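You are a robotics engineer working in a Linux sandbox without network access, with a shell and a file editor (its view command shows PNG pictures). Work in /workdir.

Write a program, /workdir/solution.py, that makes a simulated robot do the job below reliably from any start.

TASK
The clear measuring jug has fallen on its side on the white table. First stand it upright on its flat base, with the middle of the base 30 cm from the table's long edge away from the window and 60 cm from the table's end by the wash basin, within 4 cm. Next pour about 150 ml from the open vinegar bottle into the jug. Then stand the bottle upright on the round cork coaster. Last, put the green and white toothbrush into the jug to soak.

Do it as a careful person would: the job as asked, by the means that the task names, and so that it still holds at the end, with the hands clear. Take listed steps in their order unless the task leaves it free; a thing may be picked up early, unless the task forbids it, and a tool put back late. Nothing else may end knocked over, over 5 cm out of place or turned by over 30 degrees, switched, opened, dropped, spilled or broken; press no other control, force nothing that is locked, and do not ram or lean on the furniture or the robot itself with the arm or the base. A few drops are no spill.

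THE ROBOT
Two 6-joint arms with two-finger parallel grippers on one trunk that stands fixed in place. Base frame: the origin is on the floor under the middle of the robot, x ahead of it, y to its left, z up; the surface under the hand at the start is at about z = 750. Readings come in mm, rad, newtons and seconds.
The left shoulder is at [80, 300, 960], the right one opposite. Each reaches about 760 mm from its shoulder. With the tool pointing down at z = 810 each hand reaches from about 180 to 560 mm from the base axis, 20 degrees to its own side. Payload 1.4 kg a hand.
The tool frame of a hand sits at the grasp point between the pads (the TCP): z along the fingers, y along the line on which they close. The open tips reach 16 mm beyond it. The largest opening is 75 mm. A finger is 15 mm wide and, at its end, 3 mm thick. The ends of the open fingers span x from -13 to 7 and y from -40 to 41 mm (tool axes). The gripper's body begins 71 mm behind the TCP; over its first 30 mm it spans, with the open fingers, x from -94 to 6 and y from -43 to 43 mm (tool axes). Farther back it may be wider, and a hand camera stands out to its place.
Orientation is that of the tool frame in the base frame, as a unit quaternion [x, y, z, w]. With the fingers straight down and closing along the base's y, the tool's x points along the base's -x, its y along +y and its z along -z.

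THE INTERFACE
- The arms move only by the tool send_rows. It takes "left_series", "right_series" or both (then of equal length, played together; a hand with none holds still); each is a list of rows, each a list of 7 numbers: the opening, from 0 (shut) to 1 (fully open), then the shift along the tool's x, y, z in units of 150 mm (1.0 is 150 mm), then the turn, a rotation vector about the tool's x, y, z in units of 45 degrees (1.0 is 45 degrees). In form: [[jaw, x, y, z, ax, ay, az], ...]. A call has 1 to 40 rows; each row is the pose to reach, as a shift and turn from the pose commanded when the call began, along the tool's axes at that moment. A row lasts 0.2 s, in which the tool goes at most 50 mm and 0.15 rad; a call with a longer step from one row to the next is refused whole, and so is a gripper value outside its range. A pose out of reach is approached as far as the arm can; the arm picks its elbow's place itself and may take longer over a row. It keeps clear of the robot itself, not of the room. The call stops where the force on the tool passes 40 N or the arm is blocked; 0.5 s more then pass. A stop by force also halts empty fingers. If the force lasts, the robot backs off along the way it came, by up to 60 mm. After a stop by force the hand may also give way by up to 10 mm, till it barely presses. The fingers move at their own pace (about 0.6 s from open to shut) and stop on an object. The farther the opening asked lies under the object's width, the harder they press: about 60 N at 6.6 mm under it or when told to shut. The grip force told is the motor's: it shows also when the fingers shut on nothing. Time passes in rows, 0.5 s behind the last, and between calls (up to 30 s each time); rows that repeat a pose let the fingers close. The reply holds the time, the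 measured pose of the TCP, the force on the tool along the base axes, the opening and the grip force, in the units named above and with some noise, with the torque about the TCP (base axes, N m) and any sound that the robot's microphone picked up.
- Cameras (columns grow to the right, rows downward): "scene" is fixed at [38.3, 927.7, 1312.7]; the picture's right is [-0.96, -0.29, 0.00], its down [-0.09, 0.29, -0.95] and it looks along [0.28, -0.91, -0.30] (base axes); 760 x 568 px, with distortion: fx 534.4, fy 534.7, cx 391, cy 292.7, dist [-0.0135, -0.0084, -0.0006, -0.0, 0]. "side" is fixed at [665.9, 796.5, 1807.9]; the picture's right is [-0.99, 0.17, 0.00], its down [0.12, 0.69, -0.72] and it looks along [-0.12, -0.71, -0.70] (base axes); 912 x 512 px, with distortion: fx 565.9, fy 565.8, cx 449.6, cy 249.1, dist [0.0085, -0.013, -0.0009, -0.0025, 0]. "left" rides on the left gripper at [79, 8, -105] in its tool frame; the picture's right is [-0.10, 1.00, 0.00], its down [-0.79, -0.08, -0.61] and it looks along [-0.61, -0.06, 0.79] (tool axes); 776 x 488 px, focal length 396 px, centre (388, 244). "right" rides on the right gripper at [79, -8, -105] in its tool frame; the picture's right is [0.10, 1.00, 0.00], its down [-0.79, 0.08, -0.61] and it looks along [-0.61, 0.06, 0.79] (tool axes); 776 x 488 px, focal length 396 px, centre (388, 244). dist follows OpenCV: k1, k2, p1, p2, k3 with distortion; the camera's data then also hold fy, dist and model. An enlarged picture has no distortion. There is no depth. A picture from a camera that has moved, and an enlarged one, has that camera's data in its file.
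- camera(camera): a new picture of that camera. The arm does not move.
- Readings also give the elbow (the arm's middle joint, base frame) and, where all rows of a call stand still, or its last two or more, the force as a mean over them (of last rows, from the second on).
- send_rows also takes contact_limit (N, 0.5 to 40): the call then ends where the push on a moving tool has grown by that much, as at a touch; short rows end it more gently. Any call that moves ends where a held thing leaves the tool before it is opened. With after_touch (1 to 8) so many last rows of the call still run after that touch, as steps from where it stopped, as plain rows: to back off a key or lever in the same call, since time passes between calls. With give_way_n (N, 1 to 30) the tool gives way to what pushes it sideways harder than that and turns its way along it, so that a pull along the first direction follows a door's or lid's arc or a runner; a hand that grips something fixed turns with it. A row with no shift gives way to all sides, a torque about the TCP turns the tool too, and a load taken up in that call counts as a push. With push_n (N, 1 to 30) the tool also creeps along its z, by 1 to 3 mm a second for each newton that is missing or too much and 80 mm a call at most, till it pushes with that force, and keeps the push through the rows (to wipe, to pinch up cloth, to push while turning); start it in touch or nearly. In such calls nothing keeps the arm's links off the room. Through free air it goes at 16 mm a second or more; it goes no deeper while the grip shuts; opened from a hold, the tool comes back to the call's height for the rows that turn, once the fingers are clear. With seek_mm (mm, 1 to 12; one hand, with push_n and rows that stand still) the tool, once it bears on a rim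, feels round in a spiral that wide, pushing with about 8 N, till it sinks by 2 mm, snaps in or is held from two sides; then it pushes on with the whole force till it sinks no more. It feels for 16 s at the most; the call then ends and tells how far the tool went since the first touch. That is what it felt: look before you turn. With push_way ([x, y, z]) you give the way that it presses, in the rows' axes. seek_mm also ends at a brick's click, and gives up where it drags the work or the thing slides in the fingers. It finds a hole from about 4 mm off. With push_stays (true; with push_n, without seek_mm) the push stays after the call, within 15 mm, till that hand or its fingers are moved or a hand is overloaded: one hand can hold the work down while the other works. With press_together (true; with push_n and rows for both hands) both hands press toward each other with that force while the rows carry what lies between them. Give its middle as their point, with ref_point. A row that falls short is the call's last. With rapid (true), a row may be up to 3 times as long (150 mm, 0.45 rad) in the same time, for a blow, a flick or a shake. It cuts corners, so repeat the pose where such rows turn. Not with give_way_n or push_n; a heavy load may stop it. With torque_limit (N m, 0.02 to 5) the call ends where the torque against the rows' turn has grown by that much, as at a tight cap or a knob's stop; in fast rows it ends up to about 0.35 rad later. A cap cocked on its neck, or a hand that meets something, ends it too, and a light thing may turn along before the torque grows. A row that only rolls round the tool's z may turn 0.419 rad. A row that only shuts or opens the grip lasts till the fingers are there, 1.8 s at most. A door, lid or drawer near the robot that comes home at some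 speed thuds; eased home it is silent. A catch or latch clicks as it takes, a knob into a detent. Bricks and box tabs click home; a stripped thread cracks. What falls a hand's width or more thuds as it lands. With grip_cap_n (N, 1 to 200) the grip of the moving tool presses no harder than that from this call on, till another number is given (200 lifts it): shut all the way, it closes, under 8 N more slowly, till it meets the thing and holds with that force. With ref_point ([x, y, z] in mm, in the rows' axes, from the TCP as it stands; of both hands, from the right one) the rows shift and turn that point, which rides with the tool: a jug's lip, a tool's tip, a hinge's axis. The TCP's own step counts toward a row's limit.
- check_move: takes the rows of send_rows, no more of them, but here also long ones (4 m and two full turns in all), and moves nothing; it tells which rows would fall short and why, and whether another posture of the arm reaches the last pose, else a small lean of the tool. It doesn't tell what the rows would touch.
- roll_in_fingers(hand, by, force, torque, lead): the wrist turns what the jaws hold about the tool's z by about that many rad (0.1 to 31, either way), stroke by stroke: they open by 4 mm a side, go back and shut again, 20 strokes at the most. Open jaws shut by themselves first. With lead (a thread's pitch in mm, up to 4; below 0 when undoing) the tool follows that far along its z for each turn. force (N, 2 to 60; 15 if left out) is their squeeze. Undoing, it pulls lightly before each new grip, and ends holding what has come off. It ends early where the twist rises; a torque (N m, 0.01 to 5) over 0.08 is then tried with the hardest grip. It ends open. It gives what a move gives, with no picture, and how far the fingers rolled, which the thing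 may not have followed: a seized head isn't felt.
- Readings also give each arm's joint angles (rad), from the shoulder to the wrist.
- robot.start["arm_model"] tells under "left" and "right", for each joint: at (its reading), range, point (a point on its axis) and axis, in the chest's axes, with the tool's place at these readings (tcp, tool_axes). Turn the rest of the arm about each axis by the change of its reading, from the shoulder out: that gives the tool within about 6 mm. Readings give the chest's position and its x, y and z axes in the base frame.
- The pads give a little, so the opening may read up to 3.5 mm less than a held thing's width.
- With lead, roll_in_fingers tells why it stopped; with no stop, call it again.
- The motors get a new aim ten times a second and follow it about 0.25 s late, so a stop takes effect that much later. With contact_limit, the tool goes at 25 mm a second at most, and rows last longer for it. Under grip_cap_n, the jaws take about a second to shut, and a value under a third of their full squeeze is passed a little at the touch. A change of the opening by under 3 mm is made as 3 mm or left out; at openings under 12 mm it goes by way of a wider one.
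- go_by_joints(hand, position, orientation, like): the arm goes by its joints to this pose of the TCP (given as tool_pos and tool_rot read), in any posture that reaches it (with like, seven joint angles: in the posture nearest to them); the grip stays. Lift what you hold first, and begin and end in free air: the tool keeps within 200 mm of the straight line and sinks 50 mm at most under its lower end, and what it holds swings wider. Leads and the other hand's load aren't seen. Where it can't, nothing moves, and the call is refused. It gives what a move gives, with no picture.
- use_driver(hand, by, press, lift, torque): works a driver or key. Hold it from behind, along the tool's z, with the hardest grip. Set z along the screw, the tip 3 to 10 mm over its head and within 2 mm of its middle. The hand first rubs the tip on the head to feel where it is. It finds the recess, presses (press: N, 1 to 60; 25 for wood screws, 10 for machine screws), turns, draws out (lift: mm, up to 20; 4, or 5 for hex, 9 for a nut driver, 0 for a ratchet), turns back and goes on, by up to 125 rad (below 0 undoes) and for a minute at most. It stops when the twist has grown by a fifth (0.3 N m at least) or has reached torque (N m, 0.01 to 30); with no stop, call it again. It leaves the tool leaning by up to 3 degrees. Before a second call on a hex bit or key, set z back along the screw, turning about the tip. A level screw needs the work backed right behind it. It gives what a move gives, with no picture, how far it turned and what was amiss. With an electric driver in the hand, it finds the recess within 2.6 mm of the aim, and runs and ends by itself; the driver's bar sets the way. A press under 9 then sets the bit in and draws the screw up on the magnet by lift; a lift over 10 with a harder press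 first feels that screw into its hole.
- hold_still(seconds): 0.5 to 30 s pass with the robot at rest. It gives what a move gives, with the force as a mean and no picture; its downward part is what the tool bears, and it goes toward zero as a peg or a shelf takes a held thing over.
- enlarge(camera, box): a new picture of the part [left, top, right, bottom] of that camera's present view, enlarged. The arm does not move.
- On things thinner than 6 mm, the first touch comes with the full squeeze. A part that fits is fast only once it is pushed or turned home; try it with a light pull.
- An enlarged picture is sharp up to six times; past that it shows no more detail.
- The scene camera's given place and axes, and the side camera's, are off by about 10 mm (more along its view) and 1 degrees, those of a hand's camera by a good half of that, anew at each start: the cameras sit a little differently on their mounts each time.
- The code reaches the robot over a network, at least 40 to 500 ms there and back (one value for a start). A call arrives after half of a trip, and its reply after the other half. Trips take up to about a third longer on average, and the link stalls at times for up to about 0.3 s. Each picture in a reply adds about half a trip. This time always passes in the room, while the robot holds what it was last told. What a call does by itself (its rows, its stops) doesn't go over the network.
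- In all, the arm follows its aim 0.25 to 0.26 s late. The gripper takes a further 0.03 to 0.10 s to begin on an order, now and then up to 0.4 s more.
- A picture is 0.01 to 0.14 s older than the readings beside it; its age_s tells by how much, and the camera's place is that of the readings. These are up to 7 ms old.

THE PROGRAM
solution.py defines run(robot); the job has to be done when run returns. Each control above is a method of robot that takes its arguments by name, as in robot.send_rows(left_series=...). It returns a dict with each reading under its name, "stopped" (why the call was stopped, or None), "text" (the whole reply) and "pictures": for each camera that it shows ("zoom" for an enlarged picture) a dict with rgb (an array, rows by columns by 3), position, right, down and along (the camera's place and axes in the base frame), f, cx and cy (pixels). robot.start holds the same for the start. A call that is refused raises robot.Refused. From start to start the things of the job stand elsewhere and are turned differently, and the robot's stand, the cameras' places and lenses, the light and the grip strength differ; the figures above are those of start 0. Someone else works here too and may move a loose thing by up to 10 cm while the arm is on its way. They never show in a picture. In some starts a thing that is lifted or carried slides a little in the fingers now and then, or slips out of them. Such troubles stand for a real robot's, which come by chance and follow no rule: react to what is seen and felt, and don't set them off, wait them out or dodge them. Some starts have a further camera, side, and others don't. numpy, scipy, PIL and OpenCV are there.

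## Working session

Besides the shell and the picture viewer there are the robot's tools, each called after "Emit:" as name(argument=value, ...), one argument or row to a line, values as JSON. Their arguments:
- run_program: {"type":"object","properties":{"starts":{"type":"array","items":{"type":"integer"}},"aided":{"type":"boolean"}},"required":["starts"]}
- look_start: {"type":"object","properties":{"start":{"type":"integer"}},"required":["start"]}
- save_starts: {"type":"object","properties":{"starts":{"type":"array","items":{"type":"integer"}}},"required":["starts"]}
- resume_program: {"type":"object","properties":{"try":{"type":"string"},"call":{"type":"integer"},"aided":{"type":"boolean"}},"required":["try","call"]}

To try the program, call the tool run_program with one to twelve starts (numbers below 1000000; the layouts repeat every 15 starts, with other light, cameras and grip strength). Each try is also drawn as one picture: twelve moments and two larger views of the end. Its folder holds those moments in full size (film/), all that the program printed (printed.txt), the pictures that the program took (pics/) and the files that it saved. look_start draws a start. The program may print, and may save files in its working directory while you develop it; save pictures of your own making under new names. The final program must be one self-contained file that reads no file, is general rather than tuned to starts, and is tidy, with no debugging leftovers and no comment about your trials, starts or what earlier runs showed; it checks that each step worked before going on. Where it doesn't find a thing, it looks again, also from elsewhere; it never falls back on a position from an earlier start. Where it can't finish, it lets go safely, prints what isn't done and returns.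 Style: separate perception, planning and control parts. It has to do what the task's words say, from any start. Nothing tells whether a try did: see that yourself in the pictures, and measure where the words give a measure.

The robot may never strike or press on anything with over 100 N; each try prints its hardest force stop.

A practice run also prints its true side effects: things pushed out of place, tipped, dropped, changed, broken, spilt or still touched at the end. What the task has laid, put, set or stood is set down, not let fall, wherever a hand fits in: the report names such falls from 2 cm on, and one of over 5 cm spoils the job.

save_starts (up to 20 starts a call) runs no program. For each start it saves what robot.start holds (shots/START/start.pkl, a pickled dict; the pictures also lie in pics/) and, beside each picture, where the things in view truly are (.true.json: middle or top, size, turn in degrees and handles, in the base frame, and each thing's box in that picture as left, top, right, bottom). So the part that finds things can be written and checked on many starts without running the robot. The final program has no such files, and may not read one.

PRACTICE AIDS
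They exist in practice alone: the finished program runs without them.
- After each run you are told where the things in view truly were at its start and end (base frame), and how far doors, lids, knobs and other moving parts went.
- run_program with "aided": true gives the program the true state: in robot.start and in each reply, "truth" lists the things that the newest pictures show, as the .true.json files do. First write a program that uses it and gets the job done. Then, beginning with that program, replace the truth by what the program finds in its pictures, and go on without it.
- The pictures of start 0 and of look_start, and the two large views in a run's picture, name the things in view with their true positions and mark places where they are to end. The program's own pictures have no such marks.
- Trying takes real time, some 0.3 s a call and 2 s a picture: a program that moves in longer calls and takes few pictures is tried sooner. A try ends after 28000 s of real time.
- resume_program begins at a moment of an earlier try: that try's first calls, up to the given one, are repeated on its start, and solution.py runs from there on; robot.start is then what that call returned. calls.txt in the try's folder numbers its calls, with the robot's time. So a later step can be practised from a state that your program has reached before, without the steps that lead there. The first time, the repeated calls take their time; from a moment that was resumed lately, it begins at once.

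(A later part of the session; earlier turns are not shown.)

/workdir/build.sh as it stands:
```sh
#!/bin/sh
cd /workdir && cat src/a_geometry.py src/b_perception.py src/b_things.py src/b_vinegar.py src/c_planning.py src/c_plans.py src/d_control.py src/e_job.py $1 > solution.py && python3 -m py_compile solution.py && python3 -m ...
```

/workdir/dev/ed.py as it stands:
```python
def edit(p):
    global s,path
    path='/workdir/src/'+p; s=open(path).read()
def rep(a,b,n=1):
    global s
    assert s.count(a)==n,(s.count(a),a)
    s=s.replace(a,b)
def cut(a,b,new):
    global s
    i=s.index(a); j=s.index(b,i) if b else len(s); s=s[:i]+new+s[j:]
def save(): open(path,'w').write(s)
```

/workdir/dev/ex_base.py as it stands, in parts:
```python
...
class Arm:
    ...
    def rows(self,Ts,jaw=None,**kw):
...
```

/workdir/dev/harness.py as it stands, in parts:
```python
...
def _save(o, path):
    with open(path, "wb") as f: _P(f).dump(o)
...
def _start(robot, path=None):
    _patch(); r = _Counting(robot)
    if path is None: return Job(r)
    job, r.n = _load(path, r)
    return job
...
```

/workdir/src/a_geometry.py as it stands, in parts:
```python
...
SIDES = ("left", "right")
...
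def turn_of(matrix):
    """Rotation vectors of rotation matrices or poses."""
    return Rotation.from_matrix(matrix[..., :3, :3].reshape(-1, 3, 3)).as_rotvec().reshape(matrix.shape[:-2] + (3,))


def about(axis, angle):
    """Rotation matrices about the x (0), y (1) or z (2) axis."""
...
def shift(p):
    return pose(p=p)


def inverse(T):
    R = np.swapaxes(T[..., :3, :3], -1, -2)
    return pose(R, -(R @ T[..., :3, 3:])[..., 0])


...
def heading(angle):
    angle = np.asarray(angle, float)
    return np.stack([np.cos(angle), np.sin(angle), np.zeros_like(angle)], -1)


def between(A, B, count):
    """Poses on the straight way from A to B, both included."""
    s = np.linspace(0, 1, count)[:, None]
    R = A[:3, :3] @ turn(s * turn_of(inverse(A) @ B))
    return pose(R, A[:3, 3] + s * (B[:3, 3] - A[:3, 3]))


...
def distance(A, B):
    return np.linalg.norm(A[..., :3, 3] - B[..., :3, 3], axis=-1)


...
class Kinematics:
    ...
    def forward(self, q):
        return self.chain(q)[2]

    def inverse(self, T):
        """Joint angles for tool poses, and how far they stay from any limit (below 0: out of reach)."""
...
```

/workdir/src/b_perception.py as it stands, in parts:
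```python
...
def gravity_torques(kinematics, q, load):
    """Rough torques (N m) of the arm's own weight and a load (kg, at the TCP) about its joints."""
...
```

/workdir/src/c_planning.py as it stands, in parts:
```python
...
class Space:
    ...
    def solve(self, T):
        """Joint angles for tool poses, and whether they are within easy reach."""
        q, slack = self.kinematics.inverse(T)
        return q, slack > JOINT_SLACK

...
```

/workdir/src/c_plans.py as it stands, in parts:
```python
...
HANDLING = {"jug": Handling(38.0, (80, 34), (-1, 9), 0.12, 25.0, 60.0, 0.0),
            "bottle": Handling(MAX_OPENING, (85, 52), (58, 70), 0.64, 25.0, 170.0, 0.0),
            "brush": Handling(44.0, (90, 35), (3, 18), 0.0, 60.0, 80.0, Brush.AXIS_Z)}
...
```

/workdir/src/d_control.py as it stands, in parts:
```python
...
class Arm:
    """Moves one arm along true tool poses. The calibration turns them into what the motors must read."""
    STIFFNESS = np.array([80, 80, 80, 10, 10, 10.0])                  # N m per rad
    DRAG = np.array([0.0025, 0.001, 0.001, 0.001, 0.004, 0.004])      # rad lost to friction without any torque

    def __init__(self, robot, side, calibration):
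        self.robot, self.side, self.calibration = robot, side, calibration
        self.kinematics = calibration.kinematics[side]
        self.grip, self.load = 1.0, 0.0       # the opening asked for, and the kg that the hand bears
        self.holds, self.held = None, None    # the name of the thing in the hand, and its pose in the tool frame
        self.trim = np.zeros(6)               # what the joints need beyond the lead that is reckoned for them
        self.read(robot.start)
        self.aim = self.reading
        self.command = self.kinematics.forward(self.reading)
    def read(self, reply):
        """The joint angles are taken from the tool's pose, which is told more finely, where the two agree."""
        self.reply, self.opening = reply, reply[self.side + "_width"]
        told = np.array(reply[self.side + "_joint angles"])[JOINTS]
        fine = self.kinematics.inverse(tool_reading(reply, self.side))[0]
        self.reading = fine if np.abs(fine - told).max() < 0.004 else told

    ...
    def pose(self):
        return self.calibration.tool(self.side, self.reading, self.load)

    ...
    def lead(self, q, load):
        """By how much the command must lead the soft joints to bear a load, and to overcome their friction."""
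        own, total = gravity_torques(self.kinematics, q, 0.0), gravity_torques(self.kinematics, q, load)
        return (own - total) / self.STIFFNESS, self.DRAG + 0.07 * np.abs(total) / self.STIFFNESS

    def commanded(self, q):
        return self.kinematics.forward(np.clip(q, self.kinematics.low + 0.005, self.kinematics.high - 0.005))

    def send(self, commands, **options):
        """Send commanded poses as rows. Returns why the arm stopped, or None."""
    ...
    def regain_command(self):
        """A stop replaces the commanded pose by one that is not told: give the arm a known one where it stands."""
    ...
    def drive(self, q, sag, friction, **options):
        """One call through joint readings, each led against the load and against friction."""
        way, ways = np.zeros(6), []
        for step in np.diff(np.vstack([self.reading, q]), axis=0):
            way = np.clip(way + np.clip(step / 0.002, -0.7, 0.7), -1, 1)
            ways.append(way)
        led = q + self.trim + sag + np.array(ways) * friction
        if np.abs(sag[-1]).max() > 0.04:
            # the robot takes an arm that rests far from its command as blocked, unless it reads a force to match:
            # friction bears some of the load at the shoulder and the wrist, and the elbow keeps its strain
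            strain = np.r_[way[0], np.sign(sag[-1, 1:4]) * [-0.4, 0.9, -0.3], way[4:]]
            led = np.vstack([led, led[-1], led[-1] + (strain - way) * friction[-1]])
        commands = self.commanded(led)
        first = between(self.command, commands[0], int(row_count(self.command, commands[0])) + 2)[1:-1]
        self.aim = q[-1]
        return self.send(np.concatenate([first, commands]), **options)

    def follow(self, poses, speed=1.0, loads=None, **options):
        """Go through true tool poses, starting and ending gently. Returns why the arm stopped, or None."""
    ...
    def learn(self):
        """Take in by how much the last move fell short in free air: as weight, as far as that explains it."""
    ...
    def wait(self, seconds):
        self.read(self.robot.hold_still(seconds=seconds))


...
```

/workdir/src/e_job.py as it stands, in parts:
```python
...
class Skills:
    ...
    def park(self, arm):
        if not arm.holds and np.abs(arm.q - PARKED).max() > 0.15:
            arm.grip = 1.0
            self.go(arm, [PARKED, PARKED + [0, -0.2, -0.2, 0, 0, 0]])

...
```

```bash
cd /workdir && cat > dev/s5.py <<'EOF'
exec(open('/workdir/dev/t3.py').read().split("if __name__")[0])
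np.set_printoptions(precision=3)
k=cal.kinematics['right']; K=Arm.STIFFNESS
L=[l for l in pickle.load(open('runs/018_start0/log.pkl','rb')) if 's1' in l]
prev=None; tiles=[]
R=[]
for l in L:
    if l['b1'] or l['b3']: prev=None; continue
    s=l['s2']; qc=k.inverse(s['cmd'])[0]
    if prev is not None and qc[2]>0.45:
        own=gravity_torques(k,s['q'],0); tot=gravity_torques(k,s['q'],0.62)
        print((s['q']-prev)[1:4],'res',((qc-s['q'])-(own-tot)/K)[1:4],'tau',tot[1:4].round(1),'creep',(s['q']-l['s1']['q'])[1:4],np.round(s['F'],0),np.round(l['s1']['F'],0))
    prev=s['q']
for run in ['015_start0','015_start1','015_start2','015_start10']:
  S=pickle.load(open(f'runs/{run}/sends.pkl','rb'))
  for sd in SIDES:
    k=cal.kinematics[sd]; rows=[[] for j in range(6)]
    for n,side,load,q0,c0,C,q1,out,F,M,op in S:
        if out: break
        if side!=sd or len(C)<8 or load>0: continue
        own=gravity_torques(k,q1,0)
        for j in range(6):
            d=C[-1,j]-C[-5,j]
            if abs(q1[j]-q0[j])>0.02 and np.sign(q1[j]-q0[j])==np.sign(d) and abs(d)>0.003: rows[j].append([np.sign(d),np.sign(d)*abs(own[j]),own[j],C[-1,j]-q1[j]])
    o=[]
    for j in (1,2,3):
        R=np.array(rows[j]); A=R[:,:3]; lam=np.diag([0.01,0.3 if j<3 else 0.03,0.3 if j<3 else 0.03]); x=np.linalg.solve(A.T@A+lam**2,A.T@R[:,3]); o.append('j%d n%d fr %.4f (model %.4f) bias %.4f rms %.4f'%(j,len(R),np.mean(x[0]+x[1]*np.abs(R[:,1])),0.001+0.07*np.abs(R[:,1]).mean()/K[j],np.mean(x[2]*R[:,2]),np.std(R[:,3]-A@x)))
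    print(run,sd,*o,sep=' | ')
EOF
python3 dev/s5.py
```

```text
[ 0.323 -0.661  0.283] res [-0.008  0.015 -0.009] tau [14.7  7.9  2.4] creep [-0.001  0.002  0.004] [-10.  -6. -13.] [-13.  -7. -15.]
[-0.556  0.947 -0.322] res [-0.018  0.015 -0.018] tau [10.5  8.4  2.3] creep [-0.001  0.001 -0.001] [ 6.  4. -2.] [ 6.  4. -3.]
[ 0.28  -0.451  0.226] res [ 0.011 -0.017  0.012] tau [13.3  7.8  2.1] creep [ 0.001 -0.002  0.002] [ -7.  -4. -12.] [-10.  -6. -14.]
[-0.135  0.143  0.014] res [-0.011 -0.001 -0.002] tau [12.1  7.8  2. ] creep [ 0.001 -0.002  0.002] [ 2.  0. -6.] [ -4.  -3. -11.]
[ 0.114 -0.188  0.13 ] res [ 0.01  -0.006  0.008] tau [12.8  7.5  1.9] creep [ 0.003 -0.005  0.005] [ -6.  -5. -11.] [-12.  -7. -15.]
[ 0.228 -0.248 -0.221] res [ 0.036 -0.068  0.029] tau [14.9  7.9  2.3] creep [-0.002  0.001 -0.001] [ -7.  -5. -12.] [-14.  -9. -15.]
[-0.083  0.179 -0.018] res [-0.007 -0.016 -0.001] tau [14.4  8.   2.2] creep [ 0.001 -0.002  0.002] [ -2.  -2. -10.] [ -5.  -3. -10.]
[-0.549  0.623  0.014] res [-0.012 -0.001  0.013] tau [9.6 8.  2.1] creep [0. 0. 0.] [ 4.  2. -5.] [ 3.  2. -4.]
[-0.106  0.246 -0.276] res [-0.018  0.008 -0.005] tau [8.9 8.3 2.3] creep [-0.  0. -0.] [ 4.  3. -4.] [ 4.  3. -2.]
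[ 0.625 -0.787  0.158] res [ 0.017 -0.024  0.019] tau [14.4  8.2  2.3] creep [ 0.001 -0.003  0.005] [ -8.  -4. -11.] [-12.  -7. -12.]
[-0.222  0.141  0.226] res [-0.018  0.001  0.014] tau [12.1  7.8  2.1] creep [0. 0. 0.] [ 6.  4. -3.] [ 7.  4. -2.]
[-0.02  -0.092  0.206] res [-0.023  0.014 -0.006] tau [13.1  7.2  1.9] creep [ 0.002 -0.004  0.002] [ 2.  2. -5.] [ 6.  4. -3.]
[-0.19   0.22   0.092] res [-0.012 -0.011  0.013] tau [12.8  8.   2.1] creep [-0.     0.001 -0.001] [ 7.  4. -3.] [ 8.  5. -1.]
[-0.698  0.979 -0.135] res [-0.01  -0.001 -0.004] tau [9.8 7.9 2. ] creep [ 0.     0.01  -0.011] [ 7.  4. -1.] [7. 5. 1.]
[-0.355  0.694 -0.496] res [-0.027  0.012 -0.019] tau [12.9  8.2  2.2] creep [-0.005 -0.001 -0.014] [11.  6. -0.] [13.  8.  0.]
[-0.402  0.501 -0.096] res [-0.013  0.008 -0.019] tau [9.2 8.3 2.2] creep [-0.     0.001 -0.001] [ 4.  3. -4.] [ 6.  4. -3.]
[ 0.41  -0.698  0.392] res [ 0.017 -0.023  0.019] tau [12.5  7.7  2.1] creep [-0.002  0.004 -0.003] [ -6.  -4. -11.] [ -5.  -3. -10.]
[ 0.329 -0.435  0.126] res [ 0.014 -0.013  0.011] tau [13.6  8.   2.2] creep [-0.     0.002 -0.001] [-2. -2. -8.] [ 2. -0. -5.]
[-0.354  0.686 -0.415] res [-0.028  0.015 -0.02 ] tau [12.8  8.2  2.1] creep [ 0.     0.017 -0.017] [10.  6. -3.] [12.  7.  1.]
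[-0.655  1.192 -0.738] res [-0.022  0.022 -0.012] tau [9.8 8.2 2.2] creep [-0.003  0.001 -0.009] [ 8.  4. -2.] [-0.  0. -8.]
[ 0.348 -0.413  0.013] res [ 0.01  -0.012  0.009] tau [13.   8.2  2.3] creep [ 0.    -0.001  0.   ] [ -7.  -3. -10.] [ -8.  -4. -11.]
[-0.31   0.324  0.192] res [-0.02   0.01   0.007] tau [9.8 7.9 1.9] creep [ 0.     0.    -0.002] [ 4.  2. -5.] [ 4.  1. -6.]
[-0.555  0.882 -0.248] res [-0.013  0.016 -0.008] tau [10.2  7.9  2. ] creep [ 0.    -0.01  -0.003] [ 6.  4. -2.] [ 8.  5. -0.]
[-0.673  1.155 -0.412] res [-0.017  0.012 -0.014] tau [9.6 8.2 2.1] creep [-0.001  0.007 -0.012] [ 6.  4. -1.] [5. 4. 0.]
[ 0.204 -0.179 -0.15 ] res [ 0.012 -0.02   0.008] tau [11.8  8.4  2.3] creep [-0.001  0.003 -0.002] [ -6.  -4. -10.] [ -8.  -4. -11.]
[ 0.167 -0.467  0.499] res [ 0.008 -0.006  0.006] tau [12.5  7.6  2. ] creep [-0.002  0.003 -0.002] [ -7.  -4. -12.] [ -9.  -6. -14.]
[ 0.101  0.008 -0.226] res [ 0.006 -0.001 -0.015] tau [13.8  8.   2.2] creep [-0.002  0.003 -0.001] [-4. -3. -8.] [-11.  -6. -10.]
[-0.636  0.942 -0.372] res [-0.021  0.012 -0.004] tau [10.4  8.   2.1] creep [-0.008  0.015 -0.03 ] [ 8.  5. -1.] [ 9.  7. -0.]
[-0.505  0.803 -0.249] res [-0.027  0.023 -0.023] tau [10.9  7.8  2. ] creep [ 0.    -0.004 -0.011] [8. 6. 1.] [ 2.  1. -6.]
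[-0.049  0.276 -0.386] res [-0.02   0.001 -0.002] tau [14.7  7.9  2.3] creep [ 0.     0.01  -0.003] [ 9.  7. -1.] [12.  7.  0.]
[ 0.203 -0.425  0.302] res [ 0.007 -0.015  0.014] tau [12.8  7.8  2.1] creep [ 0.     0.001 -0.001] [-3. -1. -9.] [-1. -0. -7.]
[ 0.012 -0.115  0.234] res [ 0.008 -0.011  0.014] tau [12.5  7.3  1.9] creep [0. 0. 0.] [ -6.  -4. -12.] [ -7.  -4. -11.]
[-0.501  0.895 -0.591] res [-0.011 -0.002 -0.003] tau [8.7 8.3 2.2] creep [ 0.    -0.002  0.003] [ 2.  2. -6.] [-2. -1. -8.]
[-0.656  1.17  -0.592] res [-0.032  0.02  -0.025] tau [10.   8.2  2.1] creep [ 0.     0.01  -0.014] [ 8.  5. -1.] [ 9.  6. -1.]
[ 0.48  -0.845  0.249] res [ 0.01  -0.016  0.013] tau [13.9  7.8  2.3] creep [ 0.    -0.002  0.   ] [ -6.  -4. -11.] [-11.  -6. -14.]
[-0.592  0.973 -0.513] res [-0.019  0.021 -0.022] tau [9.5 8.4 2.3] creep [-0.     0.001 -0.   ] [ 7.  3. -2.] [ 4.  3. -4.]
[-0.137  0.219 -0.096] res [-0.029  0.024 -0.02 ] tau [14.   7.5  2.1] creep [ 0.001 -0.002  0.001] [11.  6.  1.] [15.  8.  3.]
[-0.514  0.805 -0.28 ] res [-0.015  0.006 -0.006] tau [10.1  8.1  2.1] creep [-0.     0.001 -0.003] [ 3.  2. -4.] [ 8.  5. -0.]
[ 0.195 -0.229  0.036] res [ 0.006 -0.017  0.015] tau [11.9  8.   2.1] creep [-0. -0.  0.] [-2. -2. -7.] [ -4.  -3. -10.]
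015_start0 | left | j1 n14 fr 0.0065 (model 0.0048) bias 0.0001 rms 0.0027 | j2 n15 fr 0.0081 (model 0.0051) bias -0.0008 rms 0.0047 | j3 n13 fr 0.0043 (model 0.0045) bias 0.0013 rms 0.0035
015_start0 | right | j1 n11 fr 0.0071 (model 0.0039) bias -0.0013 rms 0.0022 | j2 n12 fr 0.0059 (model 0.0049) bias -0.0013 rms 0.0033 | j3 n12 fr 0.0051 (model 0.0056) bias -0.0026 rms 0.0042
015_start1 | left | j1 n30 fr 0.0104 (model 0.0059) bias -0.0023 rms 0.0034 | j2 n31 fr 0.0072 (model 0.0049) bias -0.0003 rms 0.0055 | j3 n29 fr 0.0029 (model 0.0054) bias -0.0048 rms 0.0093
015_start1 | right | j1 n37 fr 0.0098 (model 0.0060) bias -0.0019 rms 0.0053 | j2 n43 fr 0.0043 (model 0.0051) bias 0.0016 rms 0.0090 | j3 n42 fr 0.0065 (model 0.0051) bias -0.0003 rms 0.0047
015_start2 | left | j1 n26 fr 0.0078 (model 0.0055) bias -0.0005 rms 0.0032 | j2 n26 fr 0.0054 (model 0.0050) bias -0.0014 rms 0.0054 | j3 n23 fr 0.0045 (model 0.0047) bias -0.0012 rms 0.0041
015_start2 | right | j1 n21 fr 0.0057 (model 0.0043) bias 0.0018 rms 0.0036 | j2 n23 fr 0.0062 (model 0.0049) bias 0.0002 rms 0.0054 | j3 n23 fr 0.0064 (model 0.0054) bias -0.0013 rms 0.0044
015_start10 | left | j1 n21 fr 0.0079 (model 0.0057) bias 0.0001 rms 0.0040 | j2 n20 fr 0.0048 (model 0.0047) bias -0.0052 rms 0.0050 | j3 n17 fr 0.0042 (model 0.0044) bias 0.0008 rms 0.0050
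015_start10 | right | j1 n74 fr 0.0037 (model 0.0046) bias 0.0013 rms 0.0036 | j2 n79 fr 0.0067 (model 0.0050) bias -0.0032 rms 0.0047 | j3 n81 fr 0.0017 (model 0.0043) bias 0.0008 rms 0.0049
```

```bash
cd /workdir && cat > dev/x1.py <<'EOF'
def run(robot):
    job = _start(robot, "/workdir/runs/015_start0/cp_125.pkl")
    a = job.arms["right"]; k = a.kinematics
    job.park(job.arms["left"])
    R0 = a.pose[:3, :3]; az = np.arctan2(R0[1, 2], R0[0, 2]); out = []
    rng = np.random.default_rng(0); log = []
    def gbj(q):
        C = a.commanded(q); t = a.reply["time_s"]
        a.read(a.robot.go_by_joints(hand="right", position=C[:3, 3].tolist(), orientation=Rotation.from_matrix(C[:3, :3]).as_quat().tolist(), like=a.reply["right_joint angles"]))
        a.command = C
        if a.reply["stopped"]: print("GBJ stop", a.reply["stopped"]); a.regain_command()
        return a.reply["time_s"] - t
    T = pose(about(2, 0.55 - az) @ R0, np.r_[(k.base + 500 * heading(0.55))[:2], 1090]); a.follow(between(a.pose, T, 12), 0.7)
    for i in range(12):
        while True:
            r = rng.uniform(540, 680)
            T = pose(about(2, 0.55) @ about(1, rng.uniform(-0.1, 0.1)) @ about(2, -az) @ R0, np.r_[(k.base + r * heading(0.55))[:2], rng.uniform(1075, 1100)])
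            if k.inverse(T)[1] > 0.2: break
        q = k.inverse(T)[0]; q = q + a.lead(q, 0.62)[0]; D = np.array([0, -1, 1, -1, 0, 0.0]); o = []
        gbj(q + D * [0, 0.05, 0.1, 0.05, 0, 0])
        for s in (0.02, 0.01, 0.0, -0.007, -0.014, -0.021, -0.028, -0.04):
            dt = gbj(q + s * D); a.wait(0.5); F = np.array(a.reply["right_mean force"] if "right_mean force" in a.reply else a.reply["right_contact_force"]); e = distance(a.command, k.forward(a.reading)); q1 = a.reading; C = a.command
            st = a.send(a.command[None])
            log.append((r, s, C, q1, F, a.reply["right_moment"], bool(st)))
            o.append("%se%.0f F%.1f" % ("B " * bool(st), e, np.linalg.norm(F)))
            if st: break
        print("%.0f" % r, "dt %.1f" % dt, " | ".join(o), flush=True)
    pickle.dump(log, open("log.pkl", "wb"))
EOF
./build.sh "dev/harness.py dev/x1.py"
```

```text
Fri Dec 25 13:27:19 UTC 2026
```

Emit:
resume_program(
  try="015_start0",
  call=125,
  aided=true,
)

```text
start 0: the program ran to its end; ended at 572 s after 291 calls; force stops 0; side effects: vinegar is still touched; picture: runs/020_start0/film.png
truly, at the start (base frame, mm): measuring jug middle [423.0, -133.0, 798.0], turned -81.0 degrees; white table top [720.0, -90.0, 750.0], turned -90.0 degrees; vinegar bottle middle [300.0, 162.0, 866.0], turned -118.0 degrees; coaster middle [383.0, 290.0, 753.0], turned -91.0 degrees; old toothbrush middle [299.0, -124.0, 758.0], turned 55.0 degrees; spray bottle middle [435.0, -370.0, 885.0], turned -20.0 degrees; lid middle [250.0, 270.0, 759.0], turned -90.0 degrees; dry dropping middle [611.0, 328.0, 752.0], turned -35.0 degrees; blue cold water paddle middle [750.0, 348.0, 950.0], turned to -0.0 degrees (shut 0.0, open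 20.0); red hot water paddle middle [754.0, 451.0, 950.0], turned to -0.0 degrees (shut 0.0, open 20.0); drip tray grille middle [782.0, 402.0, 778.0], turned -92.0 degrees; drip tray middle [782.0, 402.0, 768.0], turned -92.0 degrees; bar of soap middle [649.0, -70.0, 765.0], turned -90.0 degrees
truly, at the end (base frame, mm): measuring jug middle [518.0, 49.0, 822.0], turned -1.0 degrees; white table top [720.0, -90.0, 750.0], turned -90.0 degrees; vinegar bottle middle [538.0, -13.0, 1083.0], turned -160.0 degrees; coaster middle [383.0, 290.0, 753.0], turned -91.0 degrees; old toothbrush middle [299.0, -124.0, 758.0], turned 55.0 degrees; bar of soap middle [649.0, -70.0, 765.0], turned -90.0 degrees; spray bottle trigger middle [400.0, -358.0, 975.0], turned to -0.0 degrees (shut 0.0, open 20.0); blue cold water paddle middle [750.0, 348.0, 950.0], turned to -0.0 degrees (shut 0.0, open 20.0); spray bottle middle [435.0, -370.0, 885.0], turned -20.0 degrees; lid middle [250.0, 270.0, 759.0], turned -90.0 degrees
truly, parts that move: blue cold water paddle turns from 0 (shut) to 20 (open) degrees: -0 at the start, -0 to -0 on the way, -0 at the end; red hot water paddle turns from 0 (shut) to 20 (open) degrees: -0 at the start, -0 to -0 on the way, -0 at the end; spray bottle trigger turns from 0 (shut) to 20 (open) degrees: -0 at the start, -0 to -0 on the way, -0 at the end
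629 dt 0.8 e62 F13.7 | e65 F15.8 | e64 F13.4 | B e64 F5.2
542 dt 0.9 e56 F12.2 | e55 F12.3 | e53 F9.9 | e53 F13.9 | e53 F11.8 | e53 F12.8 | e52 F12.1 | e51 F12.0
565 dt 0.8 e57 F6.8 | e55 F10.9 | e53 F11.1 | e52 F10.4 | e52 F8.7 | e52 F11.4 | e50 F5.2 | e54 F13.3
582 dt 0.9 e69 F8.8 | e65 F9.9 | e62 F10.0 | e61 F12.0 | e60 F11.2 | e60 F10.9 | e59 F12.3 | e58 F11.3
557 dt 0.8 e58 F13.3 | e56 F9.6 | e55 F7.5 | e55 F9.8 | e55 F10.6 | e55 F12.2 | e54 F11.0 | e55 F12.5
590 dt 0.9 e60 F8.7 | e59 F13.7 | e59 F13.3 | e58 F14.1 | e59 F13.3 | e59 F13.3 | e57 F8.7 | e56 F12.8
552 dt 0.8 e50 F6.4 | e50 F7.5 | e53 F13.4 | e53 F12.3 | e53 F12.0 | e52 F6.7 | e51 F7.4 | e52 F14.1
574 dt 0.9 e57 F12.8 | e55 F10.1 | e52 F8.5 | e53 F10.4 | e52 F6.5 | e55 F13.1 | e53 F6.4 | e52 F7.7
587 dt 0.9 e62 F8.4 | e63 F12.0 | e63 F5.5 | e63 F8.9 | e62 F9.0 | e62 F10.7 | e63 F12.1 | e64 F12.3
597 dt 0.8 e68 F9.2 | e65 F8.6 | e63 F10.2 | e62 F10.8 | e64 F12.0 | e63 F12.4 | e63 F12.6 | e62 F10.8
568 dt 0.9 e54 F5.7 | e53 F5.3 | e51 F4.6 | e51 F10.5 | e52 F12.7 | e53 F14.3 | e50 F5.7 | e50 F8.3
555 dt 0.8 e62 F10.0 | e56 F9.7 | e55 F8.3 | e55 F9.0 | e56 F12.5 | e55 F10.5 | e55 F13.3 | e54 F12.9
```

```bash
cd /workdir && cat > dev/s6.py <<'EOF'
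exec(open('/workdir/dev/t3.py').read().split("if __name__")[0])
np.set_printoptions(precision=3); K=Arm.STIFFNESS
import collections
for run,m in [('019_start0',0.62),('015_start0',0.62),('015_start1',0.62),('015_start2',0.62),('015_start10',0.66),('014_start11',0.55),('013_start11',0.6),('012_start11',0.6),('011_start11',0.6),('010_start11',0.6)]:
  try: S=pickle.load(open(f'runs/{run}/sends.pkl','rb'))
  except Exception as e: print(run,'none'); continue
  D=collections.defaultdict(list)
  for rec in S:
    if len(rec)==9: rec=(0,)+rec+(0,)
    if len(rec)==10: rec=(0,)+rec if isinstance(rec[0],str) else rec+(0,)
    n,side,load,q0,c0,C,q1,out,F,M,op=rec
    if out or load<0.4 or len(C)<10: continue
    k=cal.kinematics[side]; own=gravity_torques(k,q1,0); tot=gravity_torques(k,q1,m); res=C[-2]-q1-(own-tot)/K
    for j in (1,2,3):
        d=C[-4,j]-C[-8,j]
        if abs(q1[j]-q0[j])>0.03 and np.sign(q1[j]-q0[j])==np.sign(d) and abs(d)>0.003: D[side,j,np.sign(d)].append((res[j],tot[j]))
  for side in SIDES:
    if any(k[0]==side for k in D): print(run,side,' | '.join('j%d '%j+' '.join('%+d: %.3f±%.3f n%d t%.1f'%(s,np.mean(D[side,j,s],0)[0],np.std(D[side,j,s],0)[0],len(D[side,j,s]),np.mean(D[side,j,s],0)[1]) for s in (1,-1) if D[side,j,s]) for j in (1,2,3)))
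EOF
python3 dev/s6.py
```

```text
019_start0 none
015_start0 right j1 +1: 0.015±0.002 n2 t12.3 -1: -0.023±0.002 n3 t11.8 | j2 +1: 0.001±0.002 n3 t7.1 -1: -0.014±0.004 n3 t7.8 | j3 +1: 0.014±0.006 n2 t2.2 -1: -0.014±0.015 n4 t2.1
015_start1 left j1 +1: 0.011±0.003 n5 t11.9 -1: -0.017±0.003 n4 t8.2 | j2 +1: 0.005±0.001 n3 t7.0 -1: -0.013±0.001 n4 t7.8 | j3 +1: 0.003±0.004 n3 t1.8 -1: -0.032±0.008 n6 t1.9
015_start2 left j1 +1: 0.009±0.004 n4 t10.1 -1: -0.020±0.002 n2 t10.0 | j2 +1: 0.008±0.001 n2 t7.0 -1: -0.015±0.000 n2 t7.7 | j3 +1: 0.007±0.002 n2 t1.8 -1: -0.022±0.011 n2 t2.0
015_start10 left j1 +1: 0.014±0.001 n2 t10.2 -1: -0.014±0.000 n1 t8.0 | j2 +1: 0.008±0.000 n1 t4.4 -1: -0.016±0.005 n2 t5.9 | j3 +1: 0.017±0.000 n1 t-0.5 -1: -0.009±0.001 n3 t-0.1
014_start11 left j1 +1: 0.012±0.002 n2 t12.4 -1: -0.014±0.011 n2 t11.5 | j2 +1: 0.003±0.000 n1 t7.2 -1: -0.016±0.003 n2 t6.7 | j3 +1: 0.004±0.005 n2 t1.9 -1: -0.012±0.000 n1 t1.4
013_start11 none
012_start11 none
011_start11 none
010_start11 none
```

```bash
cd /workdir && python3 - <<'EOF'
exec(open('/workdir/dev/ed.py').read()); edit('d_control.py')
rep('''# rad lost to friction without any torque
''','''# rad lost to friction without any torque
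    FRICTION = np.array([0.1, 0.105, 0.095, 0.07, 0.07, 0.07])        # share of the torque that friction takes
''')
rep("self.DRAG + 0.07 * np.abs(total)","self.DRAG + self.FRICTION * np.abs(total)")
rep("[-0.4, 0.9, -0.3]","[-0.4, 1.4, 0]")
save()
edit('c_plans.py'); rep("(58, 70), 0.64,","(58, 70), 0.68,"); save()
EOF
cat > dev/x1.py <<'EOF'
def run(robot):
    job = _start(robot, "/workdir/runs/015_start0/cp_125.pkl")
    a = job.arms["right"]; k = a.kinematics; a.load = 0.68
    job.park(job.arms["left"])
    R0 = a.pose[:3, :3]; az = np.arctan2(R0[1, 2], R0[0, 2]); out = []
    rng = np.random.default_rng(0); T = None
    for i in range(70):
        if i % 2 == 0:
            while True:
                r = rng.uniform(520, 680)
                T = pose(about(2, 0.55) @ about(1, rng.uniform(-0.1, 0.2)) @ about(2, -az) @ R0, np.r_[(k.base + r * heading(0.55))[:2], rng.uniform(1060, 1110)])
                if k.inverse(T)[1] > 0.15: break
        else:
            T = shift(rng.uniform(-6, 6, 3) - [0, 0, 3]) @ T
        st = a.follow(between(a.pose, T, 12), 0.7 if i % 2 == 0 else 0.2)
        if not st: a.learn()
        e = distance(a.command, k.forward(a.reading)); F = np.linalg.norm(a.reply["right_contact_force"])
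        out.append((r, "%s%.0f e%.0f F%.0f m%.0f miss%.1f" % ("B " * bool(st), r, e, F, 30 + 6.2 * F - e, distance(a.pose, T))))
    print(" | ".join(t for _, t in sorted(out)), a.load)
    _save(_SENDS, "sends.pkl")
EOF
./build.sh "dev/harness.py dev/x1.py"
```

```text
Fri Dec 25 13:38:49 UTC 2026
```

Emit:
resume_program(
  try="015_start0",
  call=125,
  aided=true,
)

```text
start 0: the program ran to its end; ended at 462 s after 77 calls; force stops 0; side effects: vinegar is still touched; picture: runs/021_start0/film.png
truly, at the start (base frame, mm): measuring jug middle [423.0, -133.0, 798.0], turned -81.0 degrees; white table top [720.0, -90.0, 750.0], turned -90.0 degrees; vinegar bottle middle [300.0, 162.0, 866.0], turned -118.0 degrees; coaster middle [383.0, 290.0, 753.0], turned -91.0 degrees; old toothbrush middle [299.0, -124.0, 758.0], turned 55.0 degrees; spray bottle middle [435.0, -370.0, 885.0], turned -20.0 degrees; lid middle [250.0, 270.0, 759.0], turned -90.0 degrees; dry dropping middle [611.0, 328.0, 752.0], turned -35.0 degrees; blue cold water paddle middle [750.0, 348.0, 950.0], turned to -0.0 degrees (shut 0.0, open 20.0); red hot water paddle middle [754.0, 451.0, 950.0], turned to -0.0 degrees (shut 0.0, open 20.0); drip tray grille middle [782.0, 402.0, 778.0], turned -92.0 degrees; drip tray middle [782.0, 402.0, 768.0], turned -92.0 degrees; bar of soap middle [649.0, -70.0, 765.0], turned -90.0 degrees
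truly, at the end (base frame, mm): measuring jug middle [518.0, 49.0, 822.0], turned -1.0 degrees; white table top [720.0, -90.0, 750.0], turned -90.0 degrees; vinegar bottle middle [609.0, 41.0, 1067.0], turned -158.0 degrees; coaster middle [383.0, 290.0, 753.0], turned -91.0 degrees; old toothbrush middle [299.0, -124.0, 758.0], turned 55.0 degrees; bar of soap middle [649.0, -70.0, 765.0], turned -90.0 degrees; blue cold water paddle middle [750.0, 348.0, 950.0], turned to -0.0 degrees (shut 0.0, open 20.0); grey and yellow cloth middle [873.0, 123.0, 761.0], its own corners [[791.0, 190.0, 753.0], [742.0, 195.0, 753.0], [850.0, 228.0, 753.0], [782.0, 155.0, 758.0]], 32% lying open; red hot water paddle middle [754.0, 451.0, 950.0], turned to -0.0 degrees (shut 0.0, open 20.0); lid middle [250.0, 270.0, 759.0], turned -90.0 degrees
truly, parts that move: blue cold water paddle turns from 0 (shut) to 20 (open) degrees: -0 at the start, -0 to -0 on the way, -0 at the end; red hot water paddle turns from 0 (shut) to 20 (open) degrees: -0 at the start, -0 to -0 on the way, -0 at the end; spray bottle trigger turns from 0 (shut) to 20 (open) degrees: -0 at the start, -0 to -0 on the way, -0 at the end
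522 e67 F14 m49 miss2.4 | 522 e69 F8 m9 miss2.0 | 524 e71 F11 m25 miss5.3 | 524 e72 F10 m20 miss1.6 | 526 e57 F6 m8 miss2.2 | 526 e61 F15 m65 miss4.3 | 530 e64 F7 m10 miss5.1 | 530 e67 F8 m11 miss2.3 | 531 e57 F12 m49 miss1.3 | 531 e57 F15 m67 miss3.3 | 532 e67 F9 m19 miss6.0 | B 532 e48 F13 m61 miss49.7 | 532 e73 F9 m10 miss3.8 | B 532 e52 F9 m36 miss50.7 | 532 e67 F13 m43 miss1.9 | 532 e70 F14 m46 miss2.9 | 533 e57 F5 m2 miss3.3 | 533 e57 F7 m15 miss1.0 | 535 e63 F15 m58 miss1.5 | 535 e65 F12 m42 miss2.1 | 537 e66 F12 m39 miss1.8 | 537 e67 F10 m24 miss2.9 | 538 e68 F14 m46 miss1.8 | 538 e68 F8 m11 miss2.6 | 540 e59 F6 m6 miss1.9 | 540 e61 F10 m29 miss2.6 | 540 e60 F8 m18 miss1.8 | 540 e61 F13 m47 miss1.9 | 544 e62 F8 m18 miss3.1 | 544 e64 F11 m33 miss3.3 | 548 e56 F15 m66 miss4.5 | 548 e58 F17 m75 miss3.6 | 550 e61 F11 m40 miss1.7 | 550 e62 F10 m30 miss1.0 | 552 e52 F17 m81 miss6.0 | 552 e59 F14 m57 miss2.2 | 561 e76 F10 m15 miss1.5 | B 561 e54 F5 m10 miss54.6 | 566 e57 F16 m73 miss2.2 | 566 e63 F6 m3 miss6.3 | 569 e70 F14 m44 miss1.1 | 569 e71 F12 m32 miss1.6 | 572 e60 F15 m65 miss1.7 | 572 e62 F11 m33 miss2.0 | 574 e71 F13 m39 miss1.9 | 574 e73 F11 m24 miss1.4 | 576 e74 F12 m33 miss1.4 | 576 e75 F9 m13 miss3.7 | 577 e62 F17 m71 miss0.9 | 577 e68 F8 m13 miss6.1 | 585 e73 F15 m51 miss0.7 | 585 e75 F15 m45 miss2.6 | 588 e66 F15 m57 miss2.3 | 588 e66 F6 m2 miss4.1 | 609 e76 F10 m18 miss4.0 | 609 e80 F12 m24 miss0.5 | 610 e67 F18 m71 miss2.6 | B 610 e55 F6 m12 miss56.2 | 611 e77 F16 m52 miss1.8 | B 611 e61 F13 m47 miss58.9 | 611 e75 F20 m78 miss7.9 | 611 e82 F18 m61 miss7.0 | 613 e73 F22 m94 miss2.0 | B 613 e56 F13 m52 miss52.8 | 622 e66 F19 m81 miss8.2 | 622 e74 F22 m93 miss4.5 | 636 e76 F20 m78 miss3.8 | 636 e83 F14 m34 miss7.1 | 636 e76 F12 m27 miss2.7 | 636 e78 F12 m24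 miss1.8 0.6244788939608799
```

```bash
cd /workdir && cat > dev/x1.py <<'EOF'
def run(robot):
    job = _start(robot, "/workdir/runs/015_start0/cp_125.pkl")
    a = job.arms["right"]; k = a.kinematics; a.load = 0.68
    job.park(job.arms["left"])
    R0 = a.pose[:3, :3]; az = np.arctan2(R0[1, 2], R0[0, 2]); out = []
    rng = np.random.default_rng(0); T = None
    for i in range(60):
        if i % 2 == 0:
            while True:
                r = rng.uniform(520, 680)
                T = pose(about(2, 0.55) @ about(1, rng.uniform(-0.1, 0.2)) @ about(2, -az) @ R0, np.r_[(k.base + r * heading(0.55))[:2], rng.uniform(1060, 1110)])
                if k.inverse(T)[1] > 0.15: break
        else:
            T = shift(rng.uniform(-6, 6, 3) - [0, 0, 3]) @ T
        t = a.reply["time_s"]
        st = a.follow(between(a.pose, T, 12), 0.7 if i % 2 == 0 else 0.2, give_way_n=30)
        if i == 3 or st: print(a.reply["text"][-300:] if not st else st)
        if not st: a.learn()
        e = distance(a.command, k.forward(a.reading)); F = np.linalg.norm(a.reply["right_contact_force"])
        out.append((i, "%s%.0f e%.0f F%.0f miss%.1f t%.1f" % ("B " * bool(st), r, e, F, distance(a.pose, T), a.reply["time_s"] - t)))
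        if a.pose[2, 3] < 1000 or distance(a.pose, T) > 90: break
    print(" | ".join(t for _, t in sorted(out)), a.load)
    _save(_SENDS, "sends.pkl")
EOF
./build.sh "dev/harness.py dev/x1.py"
```

```text
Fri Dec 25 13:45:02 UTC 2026
```

Emit:
resume_program(
  try="015_start0",
  call=125,
  aided=true,
)

```text
start 0: the program ran to its end; ended at 441 s after 68 calls; force stops 0; side effects: vinegar is still touched; picture: runs/022_start0/film.png
truly, at the start (base frame, mm): measuring jug middle [423.0, -133.0, 798.0], turned -81.0 degrees; white table top [720.0, -90.0, 750.0], turned -90.0 degrees; vinegar bottle middle [300.0, 162.0, 866.0], turned -118.0 degrees; coaster middle [383.0, 290.0, 753.0], turned -91.0 degrees; old toothbrush middle [299.0, -124.0, 758.0], turned 55.0 degrees; spray bottle middle [435.0, -370.0, 885.0], turned -20.0 degrees; lid middle [250.0, 270.0, 759.0], turned -90.0 degrees; dry dropping middle [611.0, 328.0, 752.0], turned -35.0 degrees; blue cold water paddle middle [750.0, 348.0, 950.0], turned to -0.0 degrees (shut 0.0, open 20.0); red hot water paddle middle [754.0, 451.0, 950.0], turned to -0.0 degrees (shut 0.0, open 20.0); drip tray grille middle [782.0, 402.0, 778.0], turned -92.0 degrees; drip tray middle [782.0, 402.0, 768.0], turned -92.0 degrees; bar of soap middle [649.0, -70.0, 765.0], turned -90.0 degrees
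truly, at the end (base frame, mm): measuring jug middle [518.0, 49.0, 822.0], turned -1.0 degrees; white table top [720.0, -90.0, 750.0], turned -90.0 degrees; vinegar bottle middle [590.0, 26.0, 1100.0], turned -158.0 degrees; coaster middle [383.0, 290.0, 753.0], turned -91.0 degrees; old toothbrush middle [299.0, -124.0, 758.0], turned 55.0 degrees; bar of soap middle [649.0, -70.0, 765.0], turned -90.0 degrees; blue cold water paddle middle [750.0, 348.0, 950.0], turned to -0.0 degrees (shut 0.0, open 20.0); spray bottle trigger middle [400.0, -358.0, 975.0], turned to -0.0 degrees (shut 0.0, open 20.0); grey and yellow cloth middle [873.0, 123.0, 761.0], its own corners [[791.0, 190.0, 753.0], [742.0, 195.0, 753.0], [850.0, 228.0, 753.0], [782.0, 155.0, 758.0]], 32% lying open; lid middle [250.0, 270.0, 759.0], turned -90.0 degrees
truly, parts that move: blue cold water paddle turns from 0 (shut) to 20 (open) degrees: -0 at the start, -0 to -0 on the way, -0 at the end; red hot water paddle turns from 0 (shut) to 20 (open) degrees: -0 at the start, -0 to -0 on the way, -0 at the end; spray bottle trigger turns from 0 (shut) to 20 (open) degrees: -0 at the start, -0 to -0 on the way, -0 at the end
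 -221.0, 1190.1]
right joints allow a turn about the tool's z of: [1.92, -2.094]
chest position: [0.1, 0.1, 960.0]
chest axes: [[1.0, 0.0, -0.0001], [0.0, 1.0, 0.0], [0.0001, 0.0, 1.0]]
stops so far: 2
stopped in row 7 (right hand): the arm was blocked; the commanded pose is now the measured one
stopped in row 10 (right hand): the arm was blocked; the commanded pose is now the measured one
stopped in row 6 (right hand): the arm was blocked; the commanded pose is now the measured one
stopped in row 6 (right hand): the arm was blocked; the commanded pose is now the measured one
stopped in row 14 (right hand): the arm was blocked; the commanded pose is now the measured one
stopped in row 7 (right hand): the arm was blocked; the commanded pose is now the measured one
stopped in row 9 (right hand): the arm was blocked; the commanded pose is now the measured one
622 e75 F9 miss4.4 t35.4 | 622 e76 F12 miss2.2 t2.1 | 548 e56 F19 miss5.2 t2.5 | 548 e59 F8 miss3.2 t2.2 | 540 e60 F19 miss1.0 t2.1 | 540 e60 F9 miss1.2 t1.9 | 577 e64 F10 miss1.7 t2.1 | B 577 e47 F7 miss50.2 t3.4 | 533 e54 F6 miss2.9 t2.3 | 533 e58 F7 miss3.7 t2.3 | B 574 e51 F11 miss59.1 t4.1 | 574 e72 F9 miss6.3 t3.4 | 585 e75 F16 miss2.3 t1.9 | B 585 e52 F6 miss52.8 t3.2 | 552 e51 F9 miss6.1 t2.7 | 552 e55 F6 miss5.4 t2.1 | 526 e59 F12 miss1.2 t2.2 | 526 e59 F11 miss0.7 t2.3 | 531 e58 F9 miss1.9 t1.9 | 531 e61 F8 miss3.3 t1.8 | 610 e72 F8 miss3.0 t2.3 | 610 e75 F20 miss3.7 t2.1 | 566 e60 F7 miss6.4 t2.1 | 566 e67 F19 miss7.0 t2.2 | 522 e68 F11 miss2.3 t2.9 | 522 e64 F7 miss3.8 t1.9 | 530 e66 F10 miss1.9 t2.0 | 530 e67 F9 miss0.9 t1.9 | 569 e70 F9 miss1.6 t2.5 | 569 e70 F9 miss1.2 t1.9 | 613 e76 F10 miss2.9 t2.3 | 613 e77 F14 miss1.5 t1.9 | B 611 e57 F7 miss55.9 t3.2 | B 611 e57 F6 miss57.3 t4.9 | 550 e66 F12 miss4.2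 t2.3 | 550 e61 F7 miss4.8 t2.0 | 532 e65 F11 miss2.9 t2.1 | 532 e66 F9 miss1.3 t2.1 | 636 e77 F16 miss3.2 t3.0 | B 636 e62 F12 miss64.3 t3.4 | 532 e73 F9 miss6.2 t3.3 | 532 e74 F9 miss1.0 t1.9 | 535 e63 F13 miss4.5 t2.1 | 535 e62 F14 miss1.2 t2.1 | 572 e62 F11 miss2.2 t2.6 | 572 e64 F8 miss3.2 t2.1 | 538 e69 F9 miss1.8 t2.9 | 538 e68 F14 miss1.9 t2.1 | 611 e77 F12 miss1.9 t2.7 | 611 e78 F11 miss1.9 t2.2 | 588 e66 F8 miss3.4 t2.3 | 588 e63 F21 miss4.0 t2.1 | B 576 e51 F7 miss59.8 t3.8 | 576 e71 F17 miss3.6 t3.5 | 540 e62 F18 miss2.1 t2.4 | 540 e61 F12 miss2.4 t1.8 | 524 e69 F12 miss2.8 t2.3 | 524 e70 F10 miss0.4 t1.9 | 609 e78 F13 miss1.4 t2.7 | 609 e76 F10 miss1.9 t1.8 0.6081219600706371
```

```bash
cd /workdir && cat > dev/x1.py <<'EOF'
def run(robot):
    job = _start(robot, "/workdir/runs/015_start0/cp_125.pkl")
    a = job.arms["right"]; k = a.kinematics; a.load = 0.68
    job.park(job.arms["left"])
    R0 = a.pose[:3, :3]; az = np.arctan2(R0[1, 2], R0[0, 2])
    np.set_printoptions(precision=0, suppress=True)
    def raw(C, **o):
        steps = inverse(a.command) @ C
        rows = np.c_[np.zeros(len(steps)), steps[:, :3, 3] / 150, turn_of(steps) / (np.pi / 4)]
        a.read(a.robot.send_rows(right_series=rows.tolist(), **o)); a.command = C[-1]
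        if a.reply["stopped"]: print("B"); a.regain_command()
    def series(label):
        qc = k.inverse(a.command)[0]; t0 = a.reply["time_s"]; o = []
        for i in range(5):
            F = np.array(a.reply["right_contact_force"]); l = (qc - a.reading)[1:4] * 1000
            o.append("%.1f: %.0f %.0f %.0f F %.0f %.0f" % (a.reply["time_s"] - t0, *l, F @ heading(0.55), F[2]))
            r = a.robot.check_move(right_series=[[0, 0, 0, 0, 0, 0, 0]]) if i < 3 else {}
            a.read(r if "right_contact_force" in r else a.robot.hold_still(seconds=0.5))
        print(label, " | ".join(o))
    T = pose(about(2, 0.55 - az) @ R0, np.r_[(k.base + 570 * heading(0.55))[:2], 1050]); a.follow(between(a.pose, T, 12), 0.7); series("go")
    for i in range(3):
        raw(np.array([shift([0, 0, 8]) @ a.command, shift([0, 0, 16]) @ a.command])); series("up")
    for i in range(5):
        raw(np.array([a.command @ shift([0, 6, 0]), a.command])); series("side")
    for i in range(4):
        raw(np.array([a.command @ shift([0, 0.2, 0]), a.command])); series("tiny")
    for i in range(4):
        raw(np.array([a.command @ pose(about(2, 0.02))])); series("roll")
    for i in range(4):
        raw(np.array([shift(1.0 * heading(0.55)) @ a.command])); series("out1")
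    for i in range(6):
        raw(np.array([shift(-1.0 * heading(0.55)) @ a.command])); series("in1")
EOF
./build.sh "dev/harness.py dev/x1.py"
```

```text
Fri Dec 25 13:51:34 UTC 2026
```

Emit:
resume_program(
  try="015_start0",
  call=125,
  aided=true,
)

```text
start 0: the program ran to its end; ended at 487 s after 245 calls; force stops 0; side effects: vinegar is still touched; picture: runs/023_start0/film.png
truly, at the start (base frame, mm): measuring jug middle [423.0, -133.0, 798.0], turned -81.0 degrees; white table top [720.0, -90.0, 750.0], turned -90.0 degrees; vinegar bottle middle [300.0, 162.0, 866.0], turned -118.0 degrees; coaster middle [383.0, 290.0, 753.0], turned -91.0 degrees; old toothbrush middle [299.0, -124.0, 758.0], turned 55.0 degrees; spray bottle middle [435.0, -370.0, 885.0], turned -20.0 degrees; lid middle [250.0, 270.0, 759.0], turned -90.0 degrees; dry dropping middle [611.0, 328.0, 752.0], turned -35.0 degrees; blue cold water paddle middle [750.0, 348.0, 950.0], turned to -0.0 degrees (shut 0.0, open 20.0); red hot water paddle middle [754.0, 451.0, 950.0], turned to -0.0 degrees (shut 0.0, open 20.0); drip tray grille middle [782.0, 402.0, 778.0], turned -92.0 degrees; drip tray middle [782.0, 402.0, 768.0], turned -92.0 degrees; bar of soap middle [649.0, -70.0, 765.0], turned -90.0 degrees
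truly, at the end (base frame, mm): measuring jug middle [518.0, 49.0, 822.0], turned -1.0 degrees; white table top [720.0, -90.0, 750.0], turned -90.0 degrees; vinegar bottle middle [547.0, -1.0, 1054.0], turned -160.0 degrees; coaster middle [383.0, 290.0, 753.0], turned -91.0 degrees; old toothbrush middle [299.0, -124.0, 758.0], turned 55.0 degrees; bar of soap middle [649.0, -70.0, 765.0], turned -90.0 degrees; spray bottle trigger middle [400.0, -358.0, 975.0], turned to -0.0 degrees (shut 0.0, open 20.0); blue cold water paddle middle [750.0, 348.0, 950.0], turned to -0.0 degrees (shut 0.0, open 20.0); spray bottle middle [435.0, -370.0, 885.0], turned -20.0 degrees; lid middle [250.0, 270.0, 759.0], turned -90.0 degrees
truly, parts that move: blue cold water paddle turns from 0 (shut) to 20 (open) degrees: -0 at the start, -0 to -0 on the way, -0 at the end; red hot water paddle turns from 0 (shut) to 20 (open) degrees: -0 at the start, -0 to -0 on the way, -0 at the end; spray bottle trigger turns from 0 (shut) to 20 (open) degrees: -0 at the start, -0 to -0 on the way, -0 at the end
115 F -1 -7
tiny 0.0: -40 -37 -115 F -1 -7 | 1.3: -40 -37 -115 F -0 -7 | 2.5: -40 -38 -115 F -1 -7 | 3.8: -40 -38 -115 F -1 -7 | 5.0: -40 -37 -115 F -1 -7
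tiny 0.0: -40 -39 -114 F -5 -8 | 1.3: -40 -39 -114 F -4 -10 | 2.6: -40 -39 -114 F -5 -10 | 3.8: -40 -38 -114 F -4 -9 | 5.0: -40 -38 -114 F -3 -9
tiny 0.0: -40 -37 -115 F -4 -10 | 1.3: -40 -37 -115 F -4 -10 | 2.6: -41 -36 -115 F -4 -9 | 3.8: -41 -36 -115 F -4 -9 | 4.9: -41 -36 -115 F -4 -8
tiny 0.0: -42 -35 -116 F -3 -9 | 1.3: -42 -35 -116 F -3 -9 | 2.5: -42 -35 -116 F -3 -9 | 3.8: -42 -35 -116 F -4 -9 | 5.0: -42 -35 -116 F -4 -9
roll 0.0: -40 -37 -114 F 7 -4 | 1.3: -41 -36 -117 F -2 -8 | 2.6: -41 -37 -116 F -3 -8 | 3.8: -41 -37 -116 F -2 -7 | 5.0: -41 -36 -116 F -1 -8
B
roll 0.0: -39 -29 -97 F -3 -8 | 1.3: -38 -30 -96 F -2 -8 | 2.7: -38 -30 -96 F -3 -7 | 4.0: -39 -29 -97 F -2 -7 | 5.2: -39 -30 -96 F -1 -7
roll 0.0: -39 -28 -98 F 7 -2 | 1.3: -39 -29 -97 F 4 -4 | 2.5: -39 -30 -96 F 3 -3 | 3.8: -39 -31 -96 F 3 -4 | 4.9: -39 -32 -95 F 3 -3
roll 0.0: -39 -32 -95 F 6 -3 | 1.3: -42 -27 -100 F 5 -3 | 2.5: -41 -28 -99 F 4 -4 | 3.8: -41 -29 -99 F 4 -4 | 5.0: -40 -31 -97 F 4 -4
out1 0.0: -35 -41 -94 F -4 -7 | 1.2: -35 -41 -93 F -3 -8 | 2.5: -35 -41 -93 F -2 -7 | 3.7: -35 -41 -93 F -2 -8 | 4.9: -35 -39 -95 F -2 -7
out1 0.0: -30 -47 -92 F -3 -8 | 1.2: -30 -47 -92 F -3 -8 | 2.5: -30 -47 -92 F -3 -7 | 3.7: -31 -46 -92 F -3 -7 | 4.9: -31 -46 -92 F -4 -8
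out1 0.0: -28 -49 -91 F -8 -9 | 1.3: -27 -52 -89 F -7 -10 | 2.5: -27 -50 -89 F -8 -10 | 3.8: -28 -50 -89 F -7 -10 | 4.9: -28 -49 -90 F -7 -10
out1 0.0: -26 -55 -87 F -15 -14 | 1.3: -26 -52 -86 F -8 -11 | 2.6: -26 -52 -86 F -9 -11 | 3.9: -27 -51 -87 F -7 -10 | 5.0: -27 -51 -87 F -8 -10
in1 0.0: -33 -40 -91 F 1 -6 | 1.3: -33 -40 -91 F -3 -8 | 2.5: -33 -41 -90 F -3 -7 | 3.8: -33 -41 -90 F -3 -7 | 5.0: -33 -40 -90 F -3 -8
in1 0.0: -39 -31 -94 F 2 -5 | 1.3: -38 -32 -93 F 1 -6 | 2.6: -38 -33 -92 F 2 -6 | 3.9: -38 -34 -92 F 1 -6 | 5.0: -38 -34 -91 F 1 -5
in1 0.0: -43 -26 -94 F 2 -5 | 1.3: -43 -27 -93 F 1 -7 | 2.6: -43 -27 -93 F 1 -6 | 3.8: -47 -20 -100 F 1 -4 | 5.0: -46 -20 -100 F 1 -5
in1 0.0: -49 -30 -97 F 14 0 | 1.3: -51 -29 -100 F 6 -3 | 2.6: -51 -30 -99 F 7 -3 | 3.8: -51 -31 -99 F 3 -5 | 5.0: -51 -31 -99 F 3 -5
in1 0.0: -56 -28 -100 F 16 0 | 1.2: -57 -29 -99 F 7 -3 | 2.5: -56 -30 -99 F 7 -3 | 3.8: -56 -30 -99 F 7 -3 | 4.9: -56 -30 -99 F 7 -4
in1 0.0: -61 -29 -100 F 1 -7 | 1.2: -58 -35 -95 F 6 -4 | 2.5: -58 -35 -95 F 5 -5 | 3.8: -58 -34 -95 F 5 -5 | 4.9: -58 -34 -95 F 6 -5
```

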